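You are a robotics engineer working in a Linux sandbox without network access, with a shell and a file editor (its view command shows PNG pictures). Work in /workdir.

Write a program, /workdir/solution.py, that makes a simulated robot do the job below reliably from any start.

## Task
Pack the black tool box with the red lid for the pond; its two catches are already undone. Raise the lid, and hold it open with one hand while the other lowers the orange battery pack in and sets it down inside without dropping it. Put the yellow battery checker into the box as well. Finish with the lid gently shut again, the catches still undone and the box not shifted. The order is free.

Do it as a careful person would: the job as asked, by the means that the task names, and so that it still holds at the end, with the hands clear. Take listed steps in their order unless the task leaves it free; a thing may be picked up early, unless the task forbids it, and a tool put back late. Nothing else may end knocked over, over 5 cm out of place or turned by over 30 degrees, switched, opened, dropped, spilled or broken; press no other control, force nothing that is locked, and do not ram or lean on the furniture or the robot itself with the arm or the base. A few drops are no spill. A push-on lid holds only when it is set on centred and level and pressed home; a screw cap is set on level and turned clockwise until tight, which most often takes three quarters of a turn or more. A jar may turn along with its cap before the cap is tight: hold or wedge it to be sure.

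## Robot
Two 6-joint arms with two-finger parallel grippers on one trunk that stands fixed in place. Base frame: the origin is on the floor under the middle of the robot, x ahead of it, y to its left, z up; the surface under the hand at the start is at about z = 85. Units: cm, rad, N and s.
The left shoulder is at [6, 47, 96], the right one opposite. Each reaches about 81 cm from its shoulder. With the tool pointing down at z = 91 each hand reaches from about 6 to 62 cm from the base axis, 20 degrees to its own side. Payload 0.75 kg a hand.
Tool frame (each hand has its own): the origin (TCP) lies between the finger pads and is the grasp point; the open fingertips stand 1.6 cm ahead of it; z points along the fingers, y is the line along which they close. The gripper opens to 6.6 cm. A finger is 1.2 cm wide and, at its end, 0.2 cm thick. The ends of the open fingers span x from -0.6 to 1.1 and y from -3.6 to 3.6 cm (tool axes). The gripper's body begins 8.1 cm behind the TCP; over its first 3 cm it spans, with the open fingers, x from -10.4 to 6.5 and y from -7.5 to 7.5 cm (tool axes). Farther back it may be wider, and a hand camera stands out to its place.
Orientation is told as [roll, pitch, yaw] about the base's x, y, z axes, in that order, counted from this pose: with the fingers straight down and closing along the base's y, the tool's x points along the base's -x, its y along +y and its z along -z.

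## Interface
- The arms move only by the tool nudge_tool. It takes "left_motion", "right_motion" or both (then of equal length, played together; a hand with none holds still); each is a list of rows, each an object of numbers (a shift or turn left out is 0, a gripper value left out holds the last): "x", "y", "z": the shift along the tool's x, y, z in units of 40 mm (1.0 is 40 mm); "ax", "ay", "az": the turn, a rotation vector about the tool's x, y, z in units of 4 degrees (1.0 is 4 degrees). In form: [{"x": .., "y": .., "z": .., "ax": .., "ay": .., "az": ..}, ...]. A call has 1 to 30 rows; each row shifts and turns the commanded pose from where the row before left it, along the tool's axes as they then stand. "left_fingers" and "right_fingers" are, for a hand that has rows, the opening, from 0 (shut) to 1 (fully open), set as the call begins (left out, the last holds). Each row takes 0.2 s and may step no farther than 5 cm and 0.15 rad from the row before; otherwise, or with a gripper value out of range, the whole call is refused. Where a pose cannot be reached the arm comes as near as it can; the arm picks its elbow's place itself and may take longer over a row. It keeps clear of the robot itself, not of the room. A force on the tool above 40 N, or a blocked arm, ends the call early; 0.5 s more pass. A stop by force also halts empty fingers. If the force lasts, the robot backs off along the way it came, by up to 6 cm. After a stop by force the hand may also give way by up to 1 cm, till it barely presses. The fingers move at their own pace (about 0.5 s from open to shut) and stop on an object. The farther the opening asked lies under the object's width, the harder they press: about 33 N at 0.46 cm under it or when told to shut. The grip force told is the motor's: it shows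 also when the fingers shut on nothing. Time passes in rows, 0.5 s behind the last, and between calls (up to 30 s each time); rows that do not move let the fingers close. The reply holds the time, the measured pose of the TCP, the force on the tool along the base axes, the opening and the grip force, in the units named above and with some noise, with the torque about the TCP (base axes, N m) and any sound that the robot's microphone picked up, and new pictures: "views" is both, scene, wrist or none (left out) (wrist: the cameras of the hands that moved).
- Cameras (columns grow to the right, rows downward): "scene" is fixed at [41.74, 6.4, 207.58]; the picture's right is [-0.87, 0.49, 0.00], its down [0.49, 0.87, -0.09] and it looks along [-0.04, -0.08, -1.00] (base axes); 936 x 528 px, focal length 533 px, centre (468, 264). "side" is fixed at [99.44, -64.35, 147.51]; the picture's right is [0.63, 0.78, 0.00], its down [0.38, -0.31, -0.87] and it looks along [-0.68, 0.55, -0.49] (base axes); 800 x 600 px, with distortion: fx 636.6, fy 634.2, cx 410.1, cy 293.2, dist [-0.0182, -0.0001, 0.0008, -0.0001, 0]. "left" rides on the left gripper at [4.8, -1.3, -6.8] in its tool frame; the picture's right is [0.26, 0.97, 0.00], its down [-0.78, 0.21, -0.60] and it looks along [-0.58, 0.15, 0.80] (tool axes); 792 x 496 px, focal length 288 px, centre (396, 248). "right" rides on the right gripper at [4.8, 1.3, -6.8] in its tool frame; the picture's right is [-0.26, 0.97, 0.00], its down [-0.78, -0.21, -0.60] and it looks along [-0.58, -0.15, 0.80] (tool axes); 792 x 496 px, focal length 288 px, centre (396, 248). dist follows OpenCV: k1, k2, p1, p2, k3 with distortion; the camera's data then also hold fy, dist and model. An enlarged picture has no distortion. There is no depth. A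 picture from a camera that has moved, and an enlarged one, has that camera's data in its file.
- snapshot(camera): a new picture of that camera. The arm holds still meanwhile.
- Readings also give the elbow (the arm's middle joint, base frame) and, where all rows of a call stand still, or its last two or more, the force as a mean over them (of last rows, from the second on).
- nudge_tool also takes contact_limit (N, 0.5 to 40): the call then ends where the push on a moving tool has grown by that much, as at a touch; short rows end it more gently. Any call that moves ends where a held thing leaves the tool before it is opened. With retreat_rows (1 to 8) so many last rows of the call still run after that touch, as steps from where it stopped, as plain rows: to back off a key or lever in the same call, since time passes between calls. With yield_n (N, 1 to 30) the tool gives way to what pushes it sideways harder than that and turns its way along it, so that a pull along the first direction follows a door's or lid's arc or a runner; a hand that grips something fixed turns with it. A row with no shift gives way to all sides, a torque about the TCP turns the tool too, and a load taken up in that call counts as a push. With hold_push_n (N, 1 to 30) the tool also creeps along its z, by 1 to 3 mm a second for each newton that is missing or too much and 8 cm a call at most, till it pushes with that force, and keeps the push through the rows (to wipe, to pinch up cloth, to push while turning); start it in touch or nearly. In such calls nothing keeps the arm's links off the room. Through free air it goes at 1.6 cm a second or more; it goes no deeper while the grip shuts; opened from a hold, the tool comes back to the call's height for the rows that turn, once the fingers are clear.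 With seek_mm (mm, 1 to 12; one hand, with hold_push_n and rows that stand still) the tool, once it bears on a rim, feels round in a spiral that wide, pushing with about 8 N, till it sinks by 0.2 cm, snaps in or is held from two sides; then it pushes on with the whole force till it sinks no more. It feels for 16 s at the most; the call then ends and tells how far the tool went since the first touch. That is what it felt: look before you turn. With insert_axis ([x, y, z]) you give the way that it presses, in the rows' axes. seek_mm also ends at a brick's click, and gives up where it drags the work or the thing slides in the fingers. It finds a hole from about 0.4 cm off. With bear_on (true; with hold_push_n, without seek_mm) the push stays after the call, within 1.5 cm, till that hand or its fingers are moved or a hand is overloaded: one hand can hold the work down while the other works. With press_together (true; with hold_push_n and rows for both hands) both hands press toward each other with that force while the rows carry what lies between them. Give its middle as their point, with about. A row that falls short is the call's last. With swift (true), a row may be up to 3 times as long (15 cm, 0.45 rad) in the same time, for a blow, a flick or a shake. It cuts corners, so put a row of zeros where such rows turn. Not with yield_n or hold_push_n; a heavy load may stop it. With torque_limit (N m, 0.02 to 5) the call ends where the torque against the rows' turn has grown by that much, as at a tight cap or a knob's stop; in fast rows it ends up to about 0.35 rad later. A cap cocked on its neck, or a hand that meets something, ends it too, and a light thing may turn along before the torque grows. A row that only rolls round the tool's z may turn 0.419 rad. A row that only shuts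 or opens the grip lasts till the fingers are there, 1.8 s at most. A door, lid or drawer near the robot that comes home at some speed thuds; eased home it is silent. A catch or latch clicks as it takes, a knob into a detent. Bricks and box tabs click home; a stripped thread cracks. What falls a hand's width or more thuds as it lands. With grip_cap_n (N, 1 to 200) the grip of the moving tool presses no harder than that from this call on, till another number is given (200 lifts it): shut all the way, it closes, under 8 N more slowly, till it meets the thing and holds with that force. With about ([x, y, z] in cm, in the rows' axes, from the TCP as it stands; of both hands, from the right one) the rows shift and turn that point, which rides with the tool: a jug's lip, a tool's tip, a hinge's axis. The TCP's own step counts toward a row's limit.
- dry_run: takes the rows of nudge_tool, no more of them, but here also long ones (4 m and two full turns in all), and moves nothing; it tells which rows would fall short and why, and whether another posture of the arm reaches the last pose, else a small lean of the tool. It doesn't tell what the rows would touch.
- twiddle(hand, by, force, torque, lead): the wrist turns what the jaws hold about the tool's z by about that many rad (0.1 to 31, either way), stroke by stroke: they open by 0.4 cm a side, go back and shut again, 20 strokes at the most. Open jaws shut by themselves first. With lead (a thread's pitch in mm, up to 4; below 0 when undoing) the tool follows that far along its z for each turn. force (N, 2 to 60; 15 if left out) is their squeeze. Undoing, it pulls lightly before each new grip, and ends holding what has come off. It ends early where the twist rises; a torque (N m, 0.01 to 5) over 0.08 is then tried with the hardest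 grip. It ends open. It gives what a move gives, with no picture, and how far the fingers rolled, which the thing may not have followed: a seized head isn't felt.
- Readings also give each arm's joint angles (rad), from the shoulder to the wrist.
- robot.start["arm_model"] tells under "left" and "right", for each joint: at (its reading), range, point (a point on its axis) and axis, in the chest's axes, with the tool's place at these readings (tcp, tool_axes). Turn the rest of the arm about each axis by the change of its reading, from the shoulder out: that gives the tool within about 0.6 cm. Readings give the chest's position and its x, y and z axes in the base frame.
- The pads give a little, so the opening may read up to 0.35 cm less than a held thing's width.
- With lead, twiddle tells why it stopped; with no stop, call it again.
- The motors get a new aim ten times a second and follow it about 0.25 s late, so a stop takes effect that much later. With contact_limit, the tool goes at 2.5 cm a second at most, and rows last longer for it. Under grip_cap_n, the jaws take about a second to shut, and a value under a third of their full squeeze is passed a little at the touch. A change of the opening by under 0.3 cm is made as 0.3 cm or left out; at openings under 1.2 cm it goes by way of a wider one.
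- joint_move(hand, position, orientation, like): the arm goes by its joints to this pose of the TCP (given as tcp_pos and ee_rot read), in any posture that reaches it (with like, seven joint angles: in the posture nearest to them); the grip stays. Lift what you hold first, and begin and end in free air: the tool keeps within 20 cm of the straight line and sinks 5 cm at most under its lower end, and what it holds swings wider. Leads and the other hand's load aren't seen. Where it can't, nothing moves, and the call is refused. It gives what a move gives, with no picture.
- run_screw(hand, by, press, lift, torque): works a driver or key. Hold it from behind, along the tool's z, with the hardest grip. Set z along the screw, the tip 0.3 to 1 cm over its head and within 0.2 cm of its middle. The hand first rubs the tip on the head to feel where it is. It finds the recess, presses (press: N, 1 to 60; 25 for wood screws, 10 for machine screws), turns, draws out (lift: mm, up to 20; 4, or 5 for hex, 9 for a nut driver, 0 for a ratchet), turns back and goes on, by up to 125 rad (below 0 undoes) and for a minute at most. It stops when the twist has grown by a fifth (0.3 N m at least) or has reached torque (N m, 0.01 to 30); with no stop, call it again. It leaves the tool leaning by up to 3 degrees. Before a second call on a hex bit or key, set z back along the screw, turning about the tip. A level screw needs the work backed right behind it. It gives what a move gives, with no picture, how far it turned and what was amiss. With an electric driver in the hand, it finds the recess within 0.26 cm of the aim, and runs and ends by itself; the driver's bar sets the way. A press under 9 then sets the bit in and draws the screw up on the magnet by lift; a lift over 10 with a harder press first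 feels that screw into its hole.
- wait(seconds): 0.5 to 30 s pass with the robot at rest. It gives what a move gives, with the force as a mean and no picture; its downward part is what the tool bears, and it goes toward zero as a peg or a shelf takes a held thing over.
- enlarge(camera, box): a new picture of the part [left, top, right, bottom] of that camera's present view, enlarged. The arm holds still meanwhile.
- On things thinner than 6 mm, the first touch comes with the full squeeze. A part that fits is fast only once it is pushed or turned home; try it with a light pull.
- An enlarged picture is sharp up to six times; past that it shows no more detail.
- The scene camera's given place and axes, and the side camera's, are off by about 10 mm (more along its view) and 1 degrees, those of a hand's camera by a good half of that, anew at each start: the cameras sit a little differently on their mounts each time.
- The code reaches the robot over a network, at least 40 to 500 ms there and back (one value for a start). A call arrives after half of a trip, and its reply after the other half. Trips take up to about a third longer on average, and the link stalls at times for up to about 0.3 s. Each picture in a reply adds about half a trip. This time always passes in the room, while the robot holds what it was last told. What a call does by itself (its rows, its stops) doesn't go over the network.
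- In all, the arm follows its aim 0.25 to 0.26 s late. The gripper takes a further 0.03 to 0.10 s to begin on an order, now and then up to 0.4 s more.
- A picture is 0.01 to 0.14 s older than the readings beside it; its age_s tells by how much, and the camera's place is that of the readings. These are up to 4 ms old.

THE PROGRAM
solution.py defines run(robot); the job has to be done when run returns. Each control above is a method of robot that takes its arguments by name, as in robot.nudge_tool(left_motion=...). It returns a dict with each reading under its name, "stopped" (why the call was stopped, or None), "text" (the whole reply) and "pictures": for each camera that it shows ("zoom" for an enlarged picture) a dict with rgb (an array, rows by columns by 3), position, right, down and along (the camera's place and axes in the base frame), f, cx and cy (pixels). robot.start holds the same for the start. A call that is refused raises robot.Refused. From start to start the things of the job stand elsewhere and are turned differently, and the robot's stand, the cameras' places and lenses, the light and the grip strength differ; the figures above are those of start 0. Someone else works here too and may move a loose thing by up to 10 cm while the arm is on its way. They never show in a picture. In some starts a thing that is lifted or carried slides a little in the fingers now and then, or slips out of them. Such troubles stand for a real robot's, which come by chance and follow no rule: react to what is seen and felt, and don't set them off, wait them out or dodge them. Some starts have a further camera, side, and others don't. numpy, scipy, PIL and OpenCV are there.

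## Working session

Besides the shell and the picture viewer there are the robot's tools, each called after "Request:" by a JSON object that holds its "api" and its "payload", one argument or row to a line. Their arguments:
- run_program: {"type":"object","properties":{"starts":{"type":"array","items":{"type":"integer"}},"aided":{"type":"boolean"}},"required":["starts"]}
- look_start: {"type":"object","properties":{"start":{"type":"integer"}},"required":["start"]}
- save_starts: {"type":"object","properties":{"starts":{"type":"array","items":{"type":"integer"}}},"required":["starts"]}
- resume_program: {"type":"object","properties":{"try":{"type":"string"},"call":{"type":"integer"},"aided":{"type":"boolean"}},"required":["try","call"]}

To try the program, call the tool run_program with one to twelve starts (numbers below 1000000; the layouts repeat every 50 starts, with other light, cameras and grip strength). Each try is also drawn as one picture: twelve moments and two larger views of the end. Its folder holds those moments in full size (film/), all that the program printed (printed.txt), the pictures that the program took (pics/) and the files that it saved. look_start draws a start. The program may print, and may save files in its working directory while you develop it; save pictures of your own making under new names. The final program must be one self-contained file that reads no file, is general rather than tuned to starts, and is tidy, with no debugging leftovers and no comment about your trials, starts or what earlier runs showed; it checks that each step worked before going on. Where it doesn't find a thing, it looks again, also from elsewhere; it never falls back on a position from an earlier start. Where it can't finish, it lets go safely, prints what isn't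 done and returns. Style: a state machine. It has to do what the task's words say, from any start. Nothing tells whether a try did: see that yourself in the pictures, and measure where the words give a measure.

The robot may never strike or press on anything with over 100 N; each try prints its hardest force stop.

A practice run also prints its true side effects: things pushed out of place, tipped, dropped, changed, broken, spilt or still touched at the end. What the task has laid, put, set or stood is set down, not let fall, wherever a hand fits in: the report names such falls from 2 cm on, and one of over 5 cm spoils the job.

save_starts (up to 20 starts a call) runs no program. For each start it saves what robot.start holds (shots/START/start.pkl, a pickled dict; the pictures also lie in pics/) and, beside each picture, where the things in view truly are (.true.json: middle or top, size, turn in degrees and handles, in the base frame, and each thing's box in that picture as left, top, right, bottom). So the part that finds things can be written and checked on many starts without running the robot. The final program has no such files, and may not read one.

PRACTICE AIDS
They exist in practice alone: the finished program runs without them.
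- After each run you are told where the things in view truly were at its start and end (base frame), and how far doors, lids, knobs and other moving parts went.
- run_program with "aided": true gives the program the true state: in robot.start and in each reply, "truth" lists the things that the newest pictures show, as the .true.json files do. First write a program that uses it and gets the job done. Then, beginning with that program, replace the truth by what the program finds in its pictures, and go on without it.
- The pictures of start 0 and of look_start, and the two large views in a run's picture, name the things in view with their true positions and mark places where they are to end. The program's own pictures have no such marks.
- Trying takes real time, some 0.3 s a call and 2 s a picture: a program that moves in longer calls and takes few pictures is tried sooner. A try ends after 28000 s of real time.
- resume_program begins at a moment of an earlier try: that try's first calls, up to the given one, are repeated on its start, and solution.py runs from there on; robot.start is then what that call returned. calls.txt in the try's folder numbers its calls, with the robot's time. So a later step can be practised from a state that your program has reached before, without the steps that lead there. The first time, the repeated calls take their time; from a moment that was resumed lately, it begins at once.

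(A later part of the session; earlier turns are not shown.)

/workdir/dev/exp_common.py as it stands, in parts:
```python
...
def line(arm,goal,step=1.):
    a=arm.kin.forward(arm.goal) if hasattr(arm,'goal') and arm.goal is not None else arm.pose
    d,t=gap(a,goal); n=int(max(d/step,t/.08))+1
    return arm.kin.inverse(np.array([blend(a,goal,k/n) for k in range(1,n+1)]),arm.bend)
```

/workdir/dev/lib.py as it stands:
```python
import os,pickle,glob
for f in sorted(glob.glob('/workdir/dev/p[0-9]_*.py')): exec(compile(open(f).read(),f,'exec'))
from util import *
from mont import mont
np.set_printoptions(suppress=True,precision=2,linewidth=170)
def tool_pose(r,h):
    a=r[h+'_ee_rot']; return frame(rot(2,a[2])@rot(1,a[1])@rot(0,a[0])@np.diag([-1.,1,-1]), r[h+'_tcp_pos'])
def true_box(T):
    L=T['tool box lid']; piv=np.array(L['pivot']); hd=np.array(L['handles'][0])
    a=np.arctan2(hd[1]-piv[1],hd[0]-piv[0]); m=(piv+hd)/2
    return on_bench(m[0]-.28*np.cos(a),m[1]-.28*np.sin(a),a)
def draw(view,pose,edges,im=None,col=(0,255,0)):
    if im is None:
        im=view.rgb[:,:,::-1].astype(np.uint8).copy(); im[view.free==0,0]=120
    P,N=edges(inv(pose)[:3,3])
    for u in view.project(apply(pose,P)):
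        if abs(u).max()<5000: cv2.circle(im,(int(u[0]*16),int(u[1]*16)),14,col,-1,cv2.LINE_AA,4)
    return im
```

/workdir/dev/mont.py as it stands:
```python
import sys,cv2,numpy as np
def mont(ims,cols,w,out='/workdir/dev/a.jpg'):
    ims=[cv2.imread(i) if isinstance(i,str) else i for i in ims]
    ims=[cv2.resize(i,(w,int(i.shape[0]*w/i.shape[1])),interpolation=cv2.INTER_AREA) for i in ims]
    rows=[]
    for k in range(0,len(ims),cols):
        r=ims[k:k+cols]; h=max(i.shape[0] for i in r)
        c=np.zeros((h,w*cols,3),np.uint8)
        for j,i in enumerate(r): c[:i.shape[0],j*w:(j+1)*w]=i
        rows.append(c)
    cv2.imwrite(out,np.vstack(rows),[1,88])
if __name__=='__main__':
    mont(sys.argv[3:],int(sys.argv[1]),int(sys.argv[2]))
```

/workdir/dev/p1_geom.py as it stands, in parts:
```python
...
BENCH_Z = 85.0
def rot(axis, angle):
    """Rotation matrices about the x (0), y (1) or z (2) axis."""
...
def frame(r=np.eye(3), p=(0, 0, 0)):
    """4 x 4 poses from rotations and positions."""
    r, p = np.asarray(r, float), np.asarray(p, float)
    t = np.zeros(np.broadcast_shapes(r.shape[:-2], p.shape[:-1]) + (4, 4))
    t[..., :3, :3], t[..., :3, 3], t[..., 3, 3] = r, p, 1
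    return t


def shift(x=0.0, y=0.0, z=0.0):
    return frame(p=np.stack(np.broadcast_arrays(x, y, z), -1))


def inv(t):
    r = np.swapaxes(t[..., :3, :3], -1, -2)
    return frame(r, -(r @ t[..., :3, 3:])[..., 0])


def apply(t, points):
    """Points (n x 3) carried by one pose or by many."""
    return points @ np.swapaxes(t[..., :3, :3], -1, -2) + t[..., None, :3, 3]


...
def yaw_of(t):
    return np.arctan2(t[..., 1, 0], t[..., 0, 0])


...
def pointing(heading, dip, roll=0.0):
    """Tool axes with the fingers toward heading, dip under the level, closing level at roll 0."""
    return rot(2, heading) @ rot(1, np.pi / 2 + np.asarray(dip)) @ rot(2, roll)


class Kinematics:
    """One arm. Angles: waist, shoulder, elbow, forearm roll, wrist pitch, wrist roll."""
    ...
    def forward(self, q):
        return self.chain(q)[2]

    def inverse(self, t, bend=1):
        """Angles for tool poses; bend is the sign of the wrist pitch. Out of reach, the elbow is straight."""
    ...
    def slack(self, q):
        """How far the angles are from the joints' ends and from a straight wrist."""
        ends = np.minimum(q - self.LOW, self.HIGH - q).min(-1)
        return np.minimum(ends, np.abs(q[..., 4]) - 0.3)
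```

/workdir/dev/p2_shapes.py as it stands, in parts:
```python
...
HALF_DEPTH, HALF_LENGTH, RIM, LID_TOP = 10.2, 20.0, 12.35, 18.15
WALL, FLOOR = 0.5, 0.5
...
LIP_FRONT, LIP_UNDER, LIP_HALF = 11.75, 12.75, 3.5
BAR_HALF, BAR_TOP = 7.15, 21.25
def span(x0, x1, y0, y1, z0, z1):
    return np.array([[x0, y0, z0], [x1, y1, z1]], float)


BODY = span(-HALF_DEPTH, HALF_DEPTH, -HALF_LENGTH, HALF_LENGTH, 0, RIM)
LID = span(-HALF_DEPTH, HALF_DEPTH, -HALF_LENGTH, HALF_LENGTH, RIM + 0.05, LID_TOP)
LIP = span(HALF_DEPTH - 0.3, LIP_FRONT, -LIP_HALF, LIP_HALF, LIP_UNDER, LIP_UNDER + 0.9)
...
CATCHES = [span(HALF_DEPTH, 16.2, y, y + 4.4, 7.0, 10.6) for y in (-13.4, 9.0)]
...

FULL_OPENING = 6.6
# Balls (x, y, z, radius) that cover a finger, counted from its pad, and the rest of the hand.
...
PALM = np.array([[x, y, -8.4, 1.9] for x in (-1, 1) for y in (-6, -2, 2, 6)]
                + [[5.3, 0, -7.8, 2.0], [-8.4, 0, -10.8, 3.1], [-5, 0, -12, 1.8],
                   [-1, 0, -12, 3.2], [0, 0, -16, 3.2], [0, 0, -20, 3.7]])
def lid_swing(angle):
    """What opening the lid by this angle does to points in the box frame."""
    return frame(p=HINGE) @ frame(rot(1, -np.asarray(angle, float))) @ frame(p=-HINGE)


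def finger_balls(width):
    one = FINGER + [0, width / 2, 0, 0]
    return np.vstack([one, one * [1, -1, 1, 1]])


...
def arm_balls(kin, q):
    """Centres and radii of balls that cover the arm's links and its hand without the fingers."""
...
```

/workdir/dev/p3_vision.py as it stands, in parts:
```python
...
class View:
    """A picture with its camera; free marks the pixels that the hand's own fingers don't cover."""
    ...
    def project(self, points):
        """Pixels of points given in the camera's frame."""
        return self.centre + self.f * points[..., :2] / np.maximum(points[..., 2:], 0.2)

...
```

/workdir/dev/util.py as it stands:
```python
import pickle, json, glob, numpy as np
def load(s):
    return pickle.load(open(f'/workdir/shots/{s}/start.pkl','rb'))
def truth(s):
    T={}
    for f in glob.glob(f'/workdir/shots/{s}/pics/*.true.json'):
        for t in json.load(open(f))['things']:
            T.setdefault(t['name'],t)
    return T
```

View /workdir/start0/pics/000_side.png

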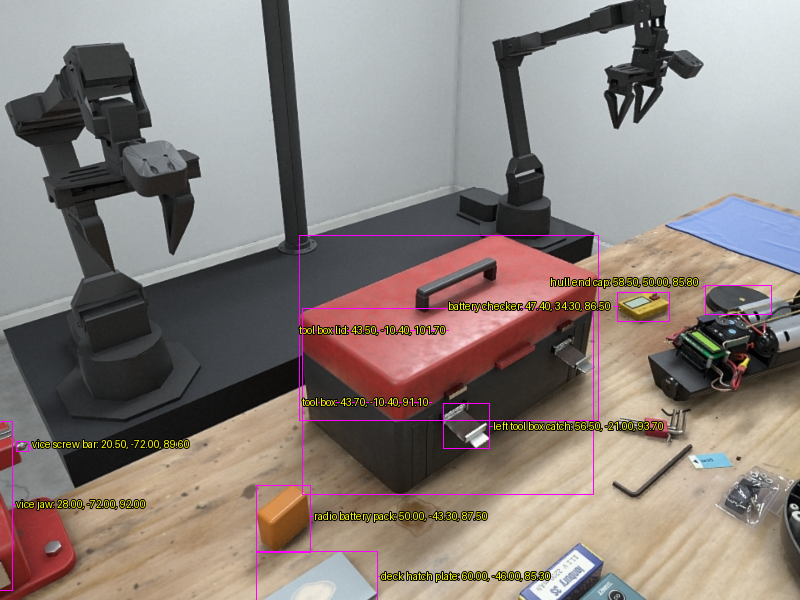

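View /workdir/dev/m8.jpg

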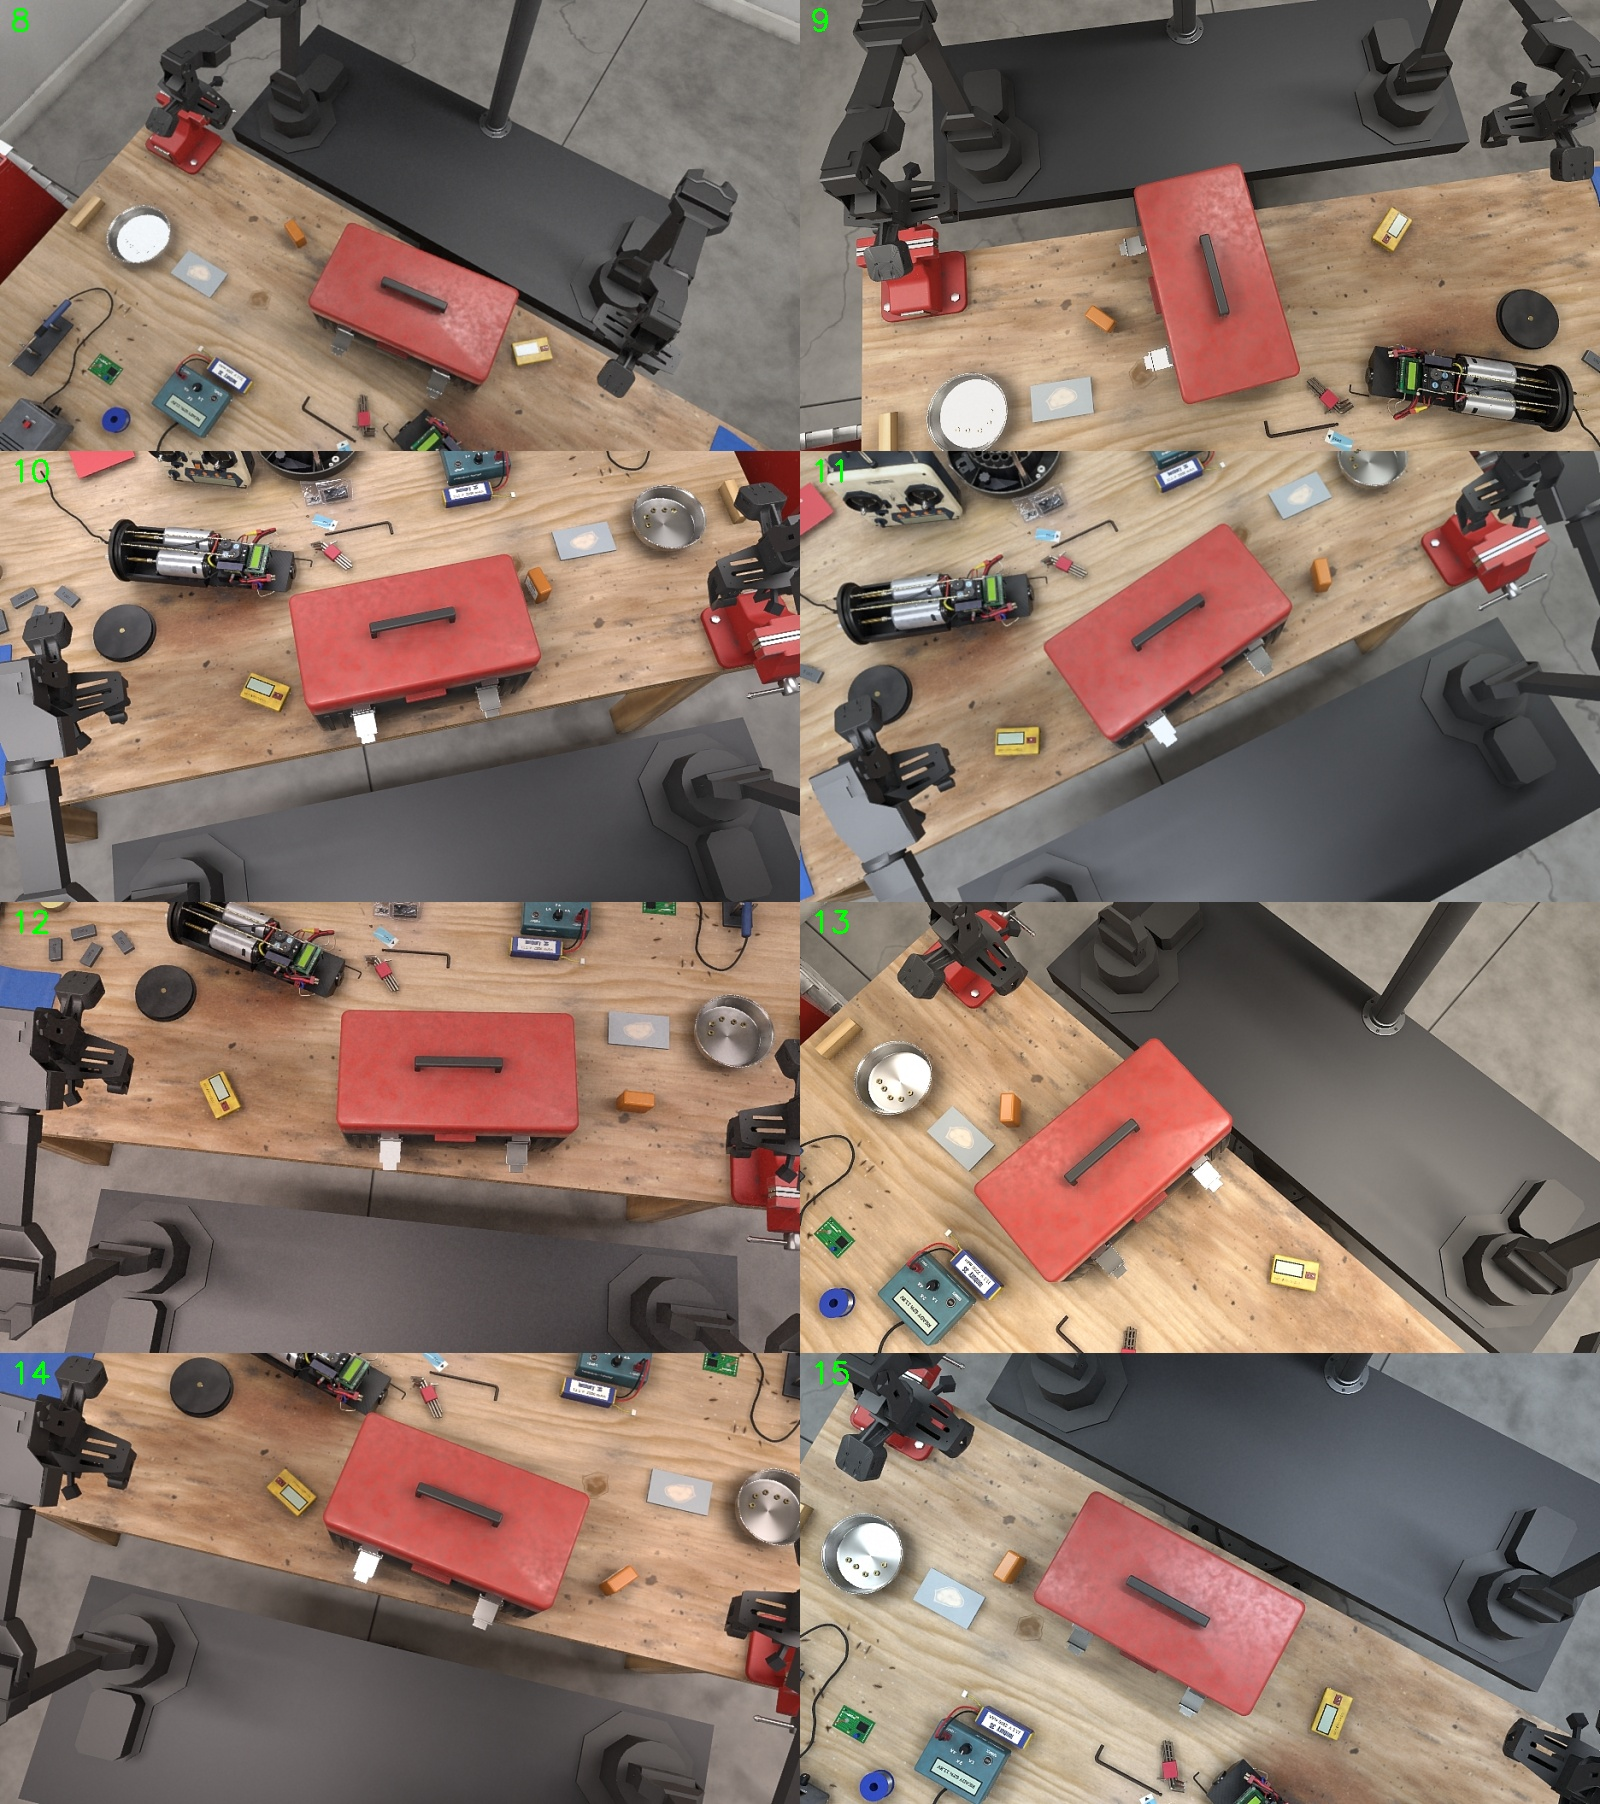

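```bash
cd /workdir; cat shots/10/pics/*scene.true.json | python3 -c "
import json,sys
for t in json.load(sys.stdin)['things']: print(t)
"; ls runs/007_start10 runs/007_start10/film; cat runs/006_start0/log.txt | tail -30
```

```text
{'name': 'tool box lid', 'centre': [40.6, -0.4, 101.7], 'handles': [[29.7, -0.5, 98.0]], 'moves': 'turns', 'axis': [-0.01, 1.0, 0.0], 'pivot': [51.4, -0.3, 97.4], 'now': -0.0, 'shut_open': [0.0, 105.0], 'box': [338, 121, 633, 309]}
{'name': 'radio battery pack', 'centre': [50.9, -28.1, 87.5], 'size': [5.8, 2.8, 5.1], 'yaw': 12.0, 'tilt': 0, 'foot_top_z': [85.0, 90.1], 'box': [613, 136, 646, 179]}
{'name': 'tool box', 'centre': [40.4, -0.4, 91.1], 'size': [40.0, 21.6, 12.3], 'yaw': -89.0, 'tilt': 0, 'foot_top_z': [85.0, 97.3], 'box': [365, 256, 625, 328]}
{'name': 'battery checker', 'centre': [40.1, 28.6, 86.5], 'size': [8.4, 5.2, 3.0], 'yaw': -123.0, 'tilt': 0, 'foot_top_z': [85.0, 88.0], 'box': [281, 260, 341, 306]}
{'name': 'vice jaw', 'centre': [28.0, -67.0, 92.0], 'moves': 'slides', 'axis': [-1.0, 0.0, 0.0], 'now': 0.0, 'shut_open': [0.0, 8.0], 'box': [866, 162, 936, 273]}
{'name': 'vice screw bar', 'centre': [20.5, -67.0, 89.6], 'handles': [[20.3, -67.0, 89.6]], 'moves': 'turns', 'axis': [1.0, 0.0, 0.0], 'pivot': [22.1, -67.0, 89.6], 'now': 0.0, 'shut_open': [0.0, 200.0], 'box': [873, 264, 936, 291]}
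{'name': 'right tool box catch', 'centre': [28.1, -11.7, 93.7], 'handles': [[25.6, -11.7, 92.9]], 'moves': 'turns', 'axis': [0.01, -1.0, 0.0], 'pivot': [30.1, -11.7, 94.6], 'now': 100.0, 'shut_open': [0.0, 100.0], 'box': [558, 273, 587, 313]}
{'name': 'hull end cap', 'centre': [58.5, 55.0, 85.8], 'size': [12.4, 12.4, 1.7], 'yaw': -90.0, 'tilt': 0, 'foot_top_z': [85.0, 86.7], 'box': [109, 179, 183, 248]}
{'name': 'brass nut', 'centre': [60.2, -54.6, 86.6], 'size': [1.1, 1.1, 0.5], 'yaw': 2.0, 'tilt': 0, 'foot_top_z': [86.4, 86.9], 'box': [755, 83, 762, 90]}
{'name': 'left tool box catch', 'centre': [28.0, 10.7, 93.7], 'handles': [[25.4, 10.7, 92.9]], 'moves': 'turns', 'axis': [0.01, -1.0, 0.0], 'pivot': [29.9, 10.7, 94.6], 'now': 100.0, 'shut_open': [0.0, 100.0], 'box': [412, 302, 442, 343]}
{'name': 'deck hatch plate', 'centre': [60.0, -41.0, 85.3], 'size': [12.0, 7.0, 0.6], 'yaw': -90.0, 'tilt': 0, 'foot_top_z': [85.0, 85.6], 'box': [645, 82, 722, 129]}
{'name': 'steel parts dish', 'centre': [60.0, -58.0, 87.1], 'size': [15.0, 14.6, 4.2], 'yaw': -90.0, 'tilt': 0, 'foot_top_z': [85.0, 89.2], 'box': [739, 40, 827, 118]}
{'name': 'brass nut', 'centre': [62.2, -55.0, 86.6], 'size': [1.1, 1.1, 0.5], 'yaw': -90.0, 'tilt': 0, 'foot_top_z': [86.4, 86.9], 'box': [754, 74, 761, 80]}
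{'name': 'rudder push rod', 'centre': [69.6, 43.4, 95.9], 'moves': 'slides', 'axis': [0.31, 0.95, 0.01], 'now': -0.0, 'shut_open': [0.0, 0.7], 'box': [109, 104, 273, 124]}
{'name': 'tray power lead', 'centre': [61.2, 25.5, 92.1], 'moves': 'turns', 'axis': [0.04, -0.02, 1.0], 'pivot': [61.2, 28.2, 92.2], 'now': 0.0, 'shut_open': [0.0, -25.0], 'box': [289, 144, 322, 154]}
{'name': 'rudder servo wheel', 'centre': [65.8, 29.3, 95.4], 'moves': 'turns', 'axis': [0.04, -0.02, 1.0], 'pivot': [65.8, 29.3, 95.5], 'now': 0.0, 'shut_open': [0.0, 45.0], 'box': [268, 114, 281, 126]}
runs/007_start10:
calls.txt
film
film.png
log.txt
pics
printed.txt
solution.py

runs/007_start10/film:
00_0s.png
01_19s.png
02_42s.png
03_58s.png
04_75s.png
05_92s.png
06_105s.png
07_123s.png
08_147s.png
09_173s.png
10_204s.png
11_228s.png
see right True 104 0.76 [-0.21  0.14  0.25] [-0.52  0.08  0.26] off [ 0.49 -0.    0.02 -0.82 -0.7  -4.05] box [ 43.29 -10.4    0.05]
at (np.float64(0.13181312568617767), np.float64(0.003276042718694501)) [ 0.05 -2.09  0.19  0.37 -0.4  -0.03]
see right True 93 0.76 [ 0.3  -0.14 -0.05] [-0.02  0.22 -0.03] off [ 0.46  0.03 -0.27 -0.94 -0.29 -3.98] box [ 43.28 -10.41   0.05]
at [ 0.   -0.   -0.    0.02  0.01 -0.14]
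width 1.74 (-0.0, [43.6, -10.4, 91.1], 92.0) [10.4  7.4  1.3]
10 None (6.6, [43.4, -10.6, 91.1], 92.0) ang 7.4 dr -0.15 dy -0.32 F [21.81 14.7   6.1 ] 1.7
20 None (16.3, [43.2, -10.7, 91.1], 92.0) ang 18.2 dr -0.14 dy -0.37 F [19.23 13.02  4.6 ] 1.7
30 None (26.5, [43.2, -10.7, 91.1], 92.0) ang 28.6 dr -0.06 dy -0.39 F [15.53 13.09  4.1 ] 1.7
40 None (36.9, [43.2, -10.7, 91.1], 92.0) ang 38.9 dr 0.15 dy -0.38 F [13.78 14.17  5.9 ] 1.7
50 None (47.1, [43.1, -10.7, 91.1], 92.0) ang 48.8 dr 0.33 dy -0.43 F [11.02 15.1   5.7 ] 1.7
60 None (57.4, [43.1, -10.8, 91.1], 92.0) ang 58.8 dr 0.41 dy -0.47 F [ 9.15 11.69  4.6 ] 1.7
70 None (67.6, [43.1, -10.8, 91.1], 92.0) ang 68.6 dr 0.5 dy -0.45 F [ 5.67 10.05  3.4 ] 1.7
80 None (77.1, [43.0, -10.9, 91.1], 93.0) ang 77.9 dr 0.73 dy -0.59 F [1.6  4.33 5.8 ] 1.7
90 None (86.6, [43.0, -10.9, 91.1], 93.0) ang 86.9 dr 0.74 dy -0.54 F [-2.34  1.31  8.4 ] 1.7
100 None (96.3, [43.2, -10.9, 91.1], 93.0) ang 95.7 dr 0.73 dy -0.54 F [-3.15  3.35  7.7 ] 1.7
90 None (91.2, [43.6, -10.7, 91.1], 93.0) ang 89.3 dr 0.34 dy -0.53 F [-7.67 -1.24 -4.8 ] 1.63
80 None (81.5, [43.6, -10.7, 91.1], 93.0) ang 79.8 dr 0.4 dy -0.54 F [-4.09  0.39 -4.4 ] 1.63
70 None (71.5, [43.6, -10.7, 91.1], 93.0) ang 70.1 dr 0.38 dy -0.58 F [-4.25  1.1  -2.1 ] 1.63
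60 None (61.7, [43.6, -10.8, 91.1], 93.0) ang 61.1 dr 0.33 dy -0.66 F [-4.04 -5.02 -4.8 ] 1.63
50 None (51.9, [43.4, -10.9, 91.1], 93.0) ang 52.2 dr 0.29 dy -0.72 F [-7.86 -7.64 -7.7 ] 1.63
40 None (41.3, [43.4, -10.9, 91.1], 93.0) ang 42.2 dr 0.22 dy -0.65 F [ -8.3   -8.42 -11.5 ] 1.63
30 None (31.6, [43.4, -10.9, 91.1], 93.0) ang 32.8 dr 0.09 dy -0.6 F [-10.01  -8.64 -12.2 ] 1.63
20 None (21.7, [43.4, -10.9, 91.1], 93.0) ang 23.3 dr 0.01 dy -0.48 F [-12.99 -10.21 -13.5 ] 1.63
10 None (11.3, [43.4, -10.9, 91.1], 93.0) ang 13.0 dr -0.08 dy -0.47 F [-16.4  -10.35 -17.  ] 1.63
released (-0.0, [43.4, -10.9, 91.1], 93.0) w: [15.2, -39.8, 124.28]
right joints allow a turn about the tool's z of: [3.84, -2.094]
chest position: [-0.0, 0.02, 95.98]
chest axes: [[1.0, 0.0, 0.0], [0.0, 1.0, 0.0], [0.0, 0.0, 1.0]]
heard: thud
(-0.0, [43.4, -10.9, 91.1], 93.0)
```

```bash
cd /workdir/dev; cat > p6_plan.py <<'EOF'
# ---------------------------------------------------------------- planning

CLUTTER_TOP = BENCH_Z + 13.5


def outside(a, b):
    """Signed distance from a prism, given the signed distances from its side and from its ends."""
    return np.hypot(np.maximum(a, 0), np.maximum(b, 0)) + np.minimum(np.maximum(a, b), 0)


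def block_distance(p, block):
    d = np.abs(p - block.mean(0)) - (block[1] - block[0]) / 2
    return outside(outside(d[..., 0], d[..., 1]), d[..., 2])


def tub_distance(p, block, plate):
    """Distance from the four walls of a block and from its plate at the height plate."""
    d = np.abs(p - block.mean(0)) - (block[1] - block[0]) / 2
    ring = outside(d[..., 0], d[..., 1])
    walls = outside(np.abs(ring + WALL / 2) - WALL / 2, d[..., 2])
    return walls if plate is None else np.minimum(walls, outside(ring, np.abs(p[..., 2] - plate) - WALL / 2))


def ball_gaps(centres, radii, others, other_radii):
    """For each ball, the gap to the nearest of the others."""
    square = (centres ** 2).sum(-1)[..., None] - 2 * centres @ others.T + (others ** 2).sum(-1)
    return (np.sqrt(np.maximum(square, 0)) - other_radii).min(-1) - radii


class Room:
    """What an arm keeps clear of: the box with its lid at an angle, and balls over other things."""

    def __init__(self, box, angle, balls=(), clutter=None):
        self.box, self.angle, self.balls, self.clutter = box, angle, list(balls), clutter

    def body_gaps(self, centres, radii):
        p = apply(inv(self.box), centres)
        p[..., 1] = np.abs(p[..., 1])
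        return np.minimum(tub_distance(p, BODY, None), block_distance(p, CATCHES[1])) - radii

    def lid_gaps(self, centres, radii):
        p = apply(inv(self.box @ lid_swing(self.angle)), centres)
        return np.minimum.reduce([tub_distance(p, LID, LID_TOP - WALL / 2), block_distance(p, LID_FRONT),
                                  block_distance(p, HANDLE)]) - radii

    def gaps(self, centres, radii):
        gaps = np.minimum(self.body_gaps(centres, radii), self.lid_gaps(centres, radii))
        for others in self.balls:
            gaps = np.minimum(gaps, ball_gaps(centres, radii, *others))
        return gaps

    def bench_gaps(self, centres, radii):
        """Gaps to the bench and to whatever else stands on it."""
        gaps = centres[..., 2] - BENCH_Z
        if self.clutter is not None:
            gaps = np.minimum(gaps, outside(self.clutter(centres), centres[..., 2] - CLUTTER_TOP))
        return gaps - radii


def optimise(score, low, high, first=1500, rounds=14, seeds=()):
    """A good point of a score that takes many points at once, and its score."""
    rng = np.random.default_rng(0)
    low, high = np.array(low, float), np.array(high, float)
    xs = np.vstack([rng.uniform(low, high, (first, len(low))), *seeds])
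    values = score(xs)
    for k in range(rounds):
        keep = np.argsort(-values)[:max(2, int(30 * 0.75 ** k))]
        xs, values = xs[keep], values[keep]
        shape = (len(xs), 240 // len(xs), len(low))
        steps = 0.15 * 0.82 ** k * (high - low) * rng.normal(size=shape) * (rng.random(shape) < 0.5)
        steps[:, 0] = 0
        trials = np.clip(xs[:, None] + steps, low, high)
        results = score(trials.reshape(-1, len(low))).reshape(shape[:2])
        xs, values = trials[np.arange(len(xs)), results.argmax(1)], results.max(1)
    return xs[values.argmax()], values.max()


ANGLES = np.radians(np.arange(0, 101, 5))
STANDOFF = 5.0


def lid_grips():
    """Ways to pinch the lid: what is pinched, its thickness, the opening to come with, the tool's pose."""
    def tip_at(r, point):
        return [frame(r @ rot(2, flip), point) @ shift(x=-0.3, z=-TIP) for flip in (0, np.pi)]

    for lean in np.radians(np.arange(-60, 61, 10)):
        for y in (0.0, -3.5 * np.sign(lean))[:1 + (abs(lean) > 0.3)]:
            tips = [0, y, LID_TOP + 1.0 + 0.5 * abs(np.sin(lean))]
            for pose in tip_at(pointing(np.pi / 2, np.pi / 2 - lean), tips):
                yield "bar", 1.74, 5.0, pose
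    for swivel in np.radians([-45, -30, -15, 0, 15, 30, 45]):
        tips = [HALF_DEPTH + 0.3 + 0.5 * abs(np.sin(swivel)), 1.9 * np.sin(swivel), LIP[:, 2].mean()]
        for pose in tip_at(pointing(np.pi + swivel, 0, np.pi / 2), tips):
            yield "lip", 0.9, 3.6, pose
    for end in (-1, 1):
        for x in (-2.0, 1.0, 4.0):
            for dip in np.radians([-35, -50, -65, -80]):
                for pose in tip_at(pointing(np.pi, dip), [x, end * (HALF_LENGTH - WALL / 2), RIM + 2.8]):
                    yield "side", WALL, 4.0, pose
        for swivel in np.radians([0, 15, 30, 45]):
            tips = [HALF_DEPTH - WALL / 2, end * (16.2 - 2.6 * np.tan(swivel)), RIM + 2.6]
            for pose in tip_at(pointing(-end * np.pi / 2, swivel - np.pi / 2), tips):
                yield "front", WALL, 4.0, pose


class Hold:
    """One arm's pinch on the lid. At each of ANGLES: the arm's angles q, whether it can be there (ok),
    and whether it can also come and go there (door)."""

    def __init__(self, hand, kin, box, part, thickness, opening, grip):
        self.hand, self.part, self.thickness, self.opening, self.grip = hand, part, thickness, opening, grip
        backs = shift(z=-np.array([0, STANDOFF]))[:, None]
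        q = kin.inverse(box @ lid_swing(ANGLES) @ grip @ backs)
        self.q, self.slack = q[0], kin.slack(q[0])
        self.ok = self.door = self.slack > 0
        if not self.ok.any():
            return
        self.centres, self.radii = hand_balls(kin, q, opening)
        room = Room(box, ANGLES)
        gaps = np.minimum(room.body_gaps(self.centres, self.radii), room.bench_gaps(self.centres, self.radii))
        gaps[..., :FINGERS_FROM] = np.minimum(gaps, room.lid_gaps(self.centres, self.radii) + 0.7)[..., :FINGERS_FROM]
        if part == "lip":
            gaps[..., FINGERS_FROM:] += 2.0
        self.gap = gaps.min(-1)[0]
        fine = (kin.slack(q) > 0) & (gaps.min(-1) > 1.2)
        self.ok, self.door = fine[0], fine.all(0) & (np.abs(q[0] - q[1]).max(-1) < 0.9)
        broken = ~self.ok[1:] | ~self.ok[:-1] | (np.abs(np.diff(self.q, axis=0)).max(-1) > 0.35)
        self.stretch = np.concatenate([[0], np.cumsum(broken)])


def grasp_on(size, tilt):
    """The tool's pose in a block's frame, closing across its y, tilted about that line."""
    tilt = np.asarray(tilt, float)
    tips = max(0.7, size[2] / 2 - 0.5) + 0.5 * np.abs(np.sin(tilt))
    return shift(z=tips) @ frame(pointing(0 * tilt, np.pi / 2 - tilt)) @ shift(x=-0.3, z=-TIP)


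def cover_balls(size):
    """Balls that cover a block which stands on its frame's origin."""
    counts = np.ceil(np.array(size) / 3.05).astype(int)
    cell = size / counts
    centres = (np.indices(counts).reshape(3, -1).T + 0.5) * cell - [size[0] / 2, size[1] / 2, 0]
    return centres, np.full(len(centres), 0.42 * np.linalg.norm(cell))


def plan_stow(kin, room, size, tilts=(-0.65, 0.65), first=1500):
    """A way down into the box for a block: its poses from the floor up, the grasp's tilt, the gap on the way."""
    load, load_radii = cover_balls(size)
    rise = np.array([0, 2.5, 5, 7.5, 10, 12.5, 15.5])
    early, late = np.clip((rise - 1) / 6.5, 0, 1), np.clip((rise - 7.5) / 8, 0, 1)

    def way(xs):
        x, y, yaw, lean = (xs[:, k, None] + early * xs[:, k + 4, None] + late * xs[:, k + 8, None] for k in range(4))
        poses = room.box @ frame(rot(2, yaw) @ rot(1, xs[:, 3, None] - lean), np.stack([x, y, FLOOR + rise + 0 * x], -1))
        return poses, kin.inverse(poses @ grasp_on(size, xs[:, 3, None]))

    def score(xs):
        poses, q = way(xs)
        value = np.minimum(2.5 + 20 * kin.slack(q).min(-1), 10 - 12 * np.abs(np.diff(q, axis=1)).max((1, 2)))
        near = value > np.sort(value)[-min(len(xs), 400)] - 1e-9
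        centres, radii = hand_balls(kin, q[near], min(FULL_OPENING, size[1] + 2.0))
        gaps = np.minimum(room.gaps(centres, radii).min(-1), room.gaps(apply(poses[near], load), load_radii).min(-1) + 0.5)
        low = centres[:, 0, :FINGERS_FROM, 2] - radii[:FINGERS_FROM] - BENCH_Z - FLOOR
        value[near] = np.minimum(value[near], np.minimum(gaps.min(-1), low.min(-1) + 0.5))
        return np.where(near, value, value - 20) - 0.02 * np.abs(xs[:, 4:] * [1, 1, 8, 8, 0.5, 0.5, 4, 4]).sum(1)

    best, value = optimise(score, [-6, -16, -3.3, tilts[0], -4, -4, -0.4, -0.3, -10, -10, -0.5, -0.5],
                           [6, 16, 3.3, tilts[1], 4, 4, 0.4, 0.3, 10, 10, 0.5, 0.5], first)
    return way(best[None])[0][0], best[3], value
EOF
python3 - <<'EOF'
import re
s=open('p2_shapes.py').read()
s=s.replace('''FULL_OPENING = 6.6''','''LID_FRONT = span(HALF_DEPTH - 0.3, LIP_FRONT, -13, 13, 12.5, 13.7)
HANDLE = span(-0.9, 0.9, -7.2, 7.2, LID_TOP, BAR_TOP)

FULL_OPENING, TIP = 6.6, 1.6''')
s+='''

FINGERS_FROM = len(PALM) + 12


def hand_balls(kin, q, width):
    centres, radii = arm_balls(kin, q)
    fingers = finger_balls(width)
    return np.concatenate([centres, apply(kin.forward(q), fingers[:, :3])], -2), np.concatenate([radii, fingers[:, 3]])
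'''
open('p2_shapes.py','w').write(s)
EOF
cat > an6.py <<'EOF'
from lib import *
import sys,time
def runs(h):
    out=[]
    for k in np.unique(h.stretch[h.ok]):
        i=np.where((h.stretch==k)&h.ok)[0]; d=i[h.door[i]]
        if len(d): out.append((d[0]*5,i[-1]*5))
    return out
for s in map(int,sys.argv[1:]):
    st=load(s);B=true_box(truth(s)); o=f'{s} {B[:2,3].round(0)} {np.degrees(yaw_of(B)):.0f}'
    t0=time.time()
    for h,size in(('left',np.array((8.4,5.2,3))),('right',np.array((5.8,2.8,5.1)))):
        K=Kinematics(st,h); H=[Hold(h,K,B,*g) for g in lid_grips()]; H=[x for x in H if x.ok.any()]
        o+=f' |{h[0]}'
        for part in('bar','lip','side','front'):
            R=[r for x in H if x.part==part for r in runs(x)]
            if part in('bar','lip'): o+=f' {part[0]}{max([b for a,b in R if a==0],default=0)}'
            else:
                top=max([b for a,b in R],default=0); o+=f' {part[0]}{min([a for a,b in R if b>=min(top,80)],default=0)}-{top}'
        o+=' P '+' '.join('%.1f'%plan_stow(K,Room(B,np.radians(t)),size)[2] for t in(60,80,100))
    print(o,'%.0fs'%(time.time()-t0),flush=True)
EOF
export OMP_NUM_THREADS=1; (python3 an6.py $(seq 0 19) > /tmp/a1 &  python3 an6.py $(seq 20 39) > /tmp/a2; wait); cat /tmp/a1 /tmp/a2
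```

```text
0 [ 43. -10.] 3 |l b100 l0 s0-0 f40-100 P -0.4 1.0 2.2 |r b100 l0 s0-0 f0-0 P -0.8 -0.2 1.3 2s
1 [41. -0.] 180 |l b25 l50 s30-100 f35-100 P 1.5 2.8 2.7 |r b25 l50 s30-100 f35-100 P 1.5 3.3 3.6 2s
2 [43. -8.] 179 |l b5 l35 s30-100 f50-100 P 1.4 2.8 2.7 |r b30 l60 s30-100 f35-100 P 1.7 3.5 3.6 2s
3 [39. -2.] -5 |l b100 l0 s0-0 f40-100 P -0.8 1.4 2.2 |r b100 l0 s0-0 f40-100 P 0.3 2.2 3.6 2s
4 [43. -5.] -3 |l b100 l0 s0-0 f40-100 P -0.5 0.1 1.9 |r b100 l0 s0-0 f85-100 P 0.1 1.5 2.8 2s
5 [37.  4.] -166 |l b70 l55 s30-100 f45-100 P 1.2 2.8 2.8 |r b10 l50 s30-100 f35-100 P 1.6 3.5 3.6 2s
6 [45. -1.] 180 |l b10 l45 s30-100 f35-100 P 1.3 2.8 2.7 |r b15 l50 s30-100 f35-100 P 1.6 3.4 3.5 2s
7 [44. -3.] 164 |l b0 l50 s60-100 f35-100 P 1.3 2.5 2.8 |r b40 l45 s30-100 f45-100 P 1.4 3.4 3.5 2s
8 [38.  8.] 7 |l b100 l0 s0-0 f80-100 P -0.6 1.6 2.8 |r b100 l0 s0-0 f40-100 P -0.4 1.3 2.4 2s
9 [43. -4.] -84 |l b0 l0 s0-0 f0-0 P -1.5 -1.2 -0.5 |r b20 l55 s30-100 f35-100 P 1.5 3.2 3.6 2s
10 [41. -0.] -179 |l b25 l50 s30-100 f35-100 P 1.5 2.7 2.8 |r b25 l50 s30-100 f35-100 P 1.6 3.4 3.6 2s
11 [41.  4.] -170 |l b45 l55 s30-100 f45-100 P 1.4 2.8 2.8 |r b10 l50 s30-100 f35-100 P 1.5 3.4 3.5 2s
12 [42. -5.] -175 |l b15 l40 s30-100 f45-100 P 1.4 2.8 2.8 |r b20 l55 s30-100 f35-100 P 1.7 3.4 3.6 2s
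13 [ 39. -18.] 83 |l b0 l25 s70-85 f50-80 P -1.1 0.1 0.1 |r b100 l0 s0-0 f0-0 P -1.0 -0.6 0.9 2s
14 [41. -4.] 172 |l b10 l45 s30-100 f35-100 P 1.4 2.7 2.6 |r b35 l55 s30-100 f45-100 P 1.5 3.4 3.5 2s
15 [36. -8.] 0 |l b100 l0 s0-0 f40-100 P 0.0 2.3 2.9 |r b100 l0 s0-0 f100-100 P -0.5 1.3 2.8 2s
16 [35.  5.] 179 |l b45 l60 s30-100 f45-100 P 1.4 2.8 2.8 |r b30 l45 s30-100 f45-100 P 1.5 3.4 3.5 2s
17 [42. -0.] -88 |l b60 l0 s0-0 f0-0 P -1.4 -0.5 0.7 |r b10 l55 s30-100 f35-100 P 1.6 3.4 3.4 2s
18 [ 43. -12.] 175 |l b0 l30 s40-100 f50-100 P 0.6 2.2 2.3 |r b40 l65 s30-100 f35-100 P 1.4 3.4 3.5 2s
19 [40. -6.] -176 |l b20 l35 s30-100 f45-100 P 1.3 2.7 2.8 |r b30 l60 s30-100 f35-100 P 1.6 3.3 3.5 2s
20 [41. -3.] 3 |l b100 l0 s0-0 f40-100 P -0.4 2.2 2.8 |r b100 l0 s0-0 f95-100 P -0.5 1.3 2.6 2s
21 [42. -1.] -161 |l b50 l35 s30-100 f35-100 P 1.3 2.8 2.7 |r b5 l55 s60-100 f35-100 P 1.5 3.5 3.5 2s
22 [38. -1.] 178 |l b30 l50 s30-100 f50-100 P 1.3 2.8 2.8 |r b35 l55 s30-100 f45-100 P 1.6 3.4 3.5 2s
23 [44.  4.] -178 |l b20 l55 s30-100 f35-100 P 1.4 2.9 2.9 |r b10 l45 s30-100 f35-100 P 1.3 3.5 3.5 2s
24 [50.  0.] 177 |l b0 l45 s30-100 f35-100 P 1.4 2.9 2.9 |r b5 l40 s30-100 f35-100 P 1.3 3.5 3.5 2s
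25 [42. -5.] 100 |l b0 l45 s65-100 f35-95 P 1.2 2.6 2.7 |r b100 l0 s0-0 f90-100 P -0.3 1.1 2.4 2s
26 [36. -5.] -174 |l b35 l40 s30-100 f45-100 P 1.3 2.6 2.8 |r b35 l60 s30-100 f35-100 P 1.6 3.4 3.5 2s
27 [38. -2.] -6 |l b100 l0 s0-0 f40-100 P 0.3 1.4 2.4 |r b100 l0 s0-0 f40-100 P 0.5 2.4 3.6 2s
28 [51. -0.] 180 |l b0 l40 s40-100 f35-100 P 1.4 2.7 2.7 |r b0 l40 s40-100 f35-100 P 1.7 3.4 3.6 2s
29 [32. -3.] -174 |l b55 l45 s30-100 f35-100 P 1.4 2.9 2.7 |r b45 l65 s30-100 f50-100 P 1.6 3.5 3.6 2s
30 [47. -3.] -170 |l b15 l35 s30-100 f45-100 P 1.4 2.8 2.7 |r b5 l50 s55-100 f35-100 P 1.6 3.4 3.5 2s
31 [46. -0.] 180 |l b10 l45 s30-100 f35-100 P 1.5 2.8 2.7 |r b10 l45 s30-100 f35-100 P 1.5 3.4 3.5 2s
32 [42.  2.] 173 |l b15 l55 s30-100 f35-100 P 1.3 2.8 2.8 |r b25 l45 s30-100 f45-100 P 1.5 3.5 3.4 2s
33 [39.  2.] -4 |l b100 l0 s0-0 f95-100 P -0.8 1.5 2.1 |r b100 l0 s0-0 f40-100 P 0.5 2.6 3.6 2s
34 [43. -4.] -10 |l b50 l0 s0-0 f0-0 P -0.8 1.0 0.9 |r b100 l0 s0-0 f40-100 P 0.5 2.4 3.4 2s
35 [41. -5.] 180 |l b15 l40 s30-100 f50-100 P 1.4 2.7 2.8 |r b30 l55 s30-100 f35-100 P 1.6 3.4 3.6 2s
36 [38. -4.] -176 |l b25 l45 s30-100 f45-100 P 1.6 2.7 2.8 |r b30 l60 s30-100 f35-100 P 1.5 3.4 3.6 2s
37 [33.  2.] 15 |l b100 l0 s85-100 f40-100 P 0.9 2.8 2.8 |r b100 l0 s0-0 f0-0 P -0.4 0.7 2.2 2s
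38 [48. -3.] 176 |l b0 l40 s40-100 f35-100 P 1.4 2.7 2.7 |r b15 l50 s30-100 f35-100 P 1.5 3.5 3.4 2s
39 [51. -0.] 180 |l b0 l40 s40-100 f35-100 P 1.4 2.6 2.6 |r b0 l40 s40-100 f35-100 P 1.7 3.4 3.6 2s
```

```bash
cd /workdir/dev; cat > c1.py <<'EOF'
from lib import *
ims=[]
for s in range(40):
    st=load(s); v=View(st['pictures']['scene']); T=truth(s)
    row=[]
    for n in('radio battery pack','battery checker'):
        u=v.project(apply(inv(v.pose),np.array([T[n]['centre']])))[0].astype(int) if n in T else np.array([50,50])
        im=cv2.copyMakeBorder(st['pictures']['scene']['rgb'][:,:,::-1].copy(),50,50,50,50,0)
        row.append(im[u[1]+50-40:u[1]+50+40,u[0]+50-40:u[0]+50+40])
    im=cv2.resize(np.hstack(row),None,fx=2,fy=2,interpolation=cv2.INTER_CUBIC); cv2.putText(im,str(s),(2,14),0,.5,(0,255,0),1); ims.append(im)
mont(ims,5,320)
EOF
python3 c1.py
```

```text
(no output)
```

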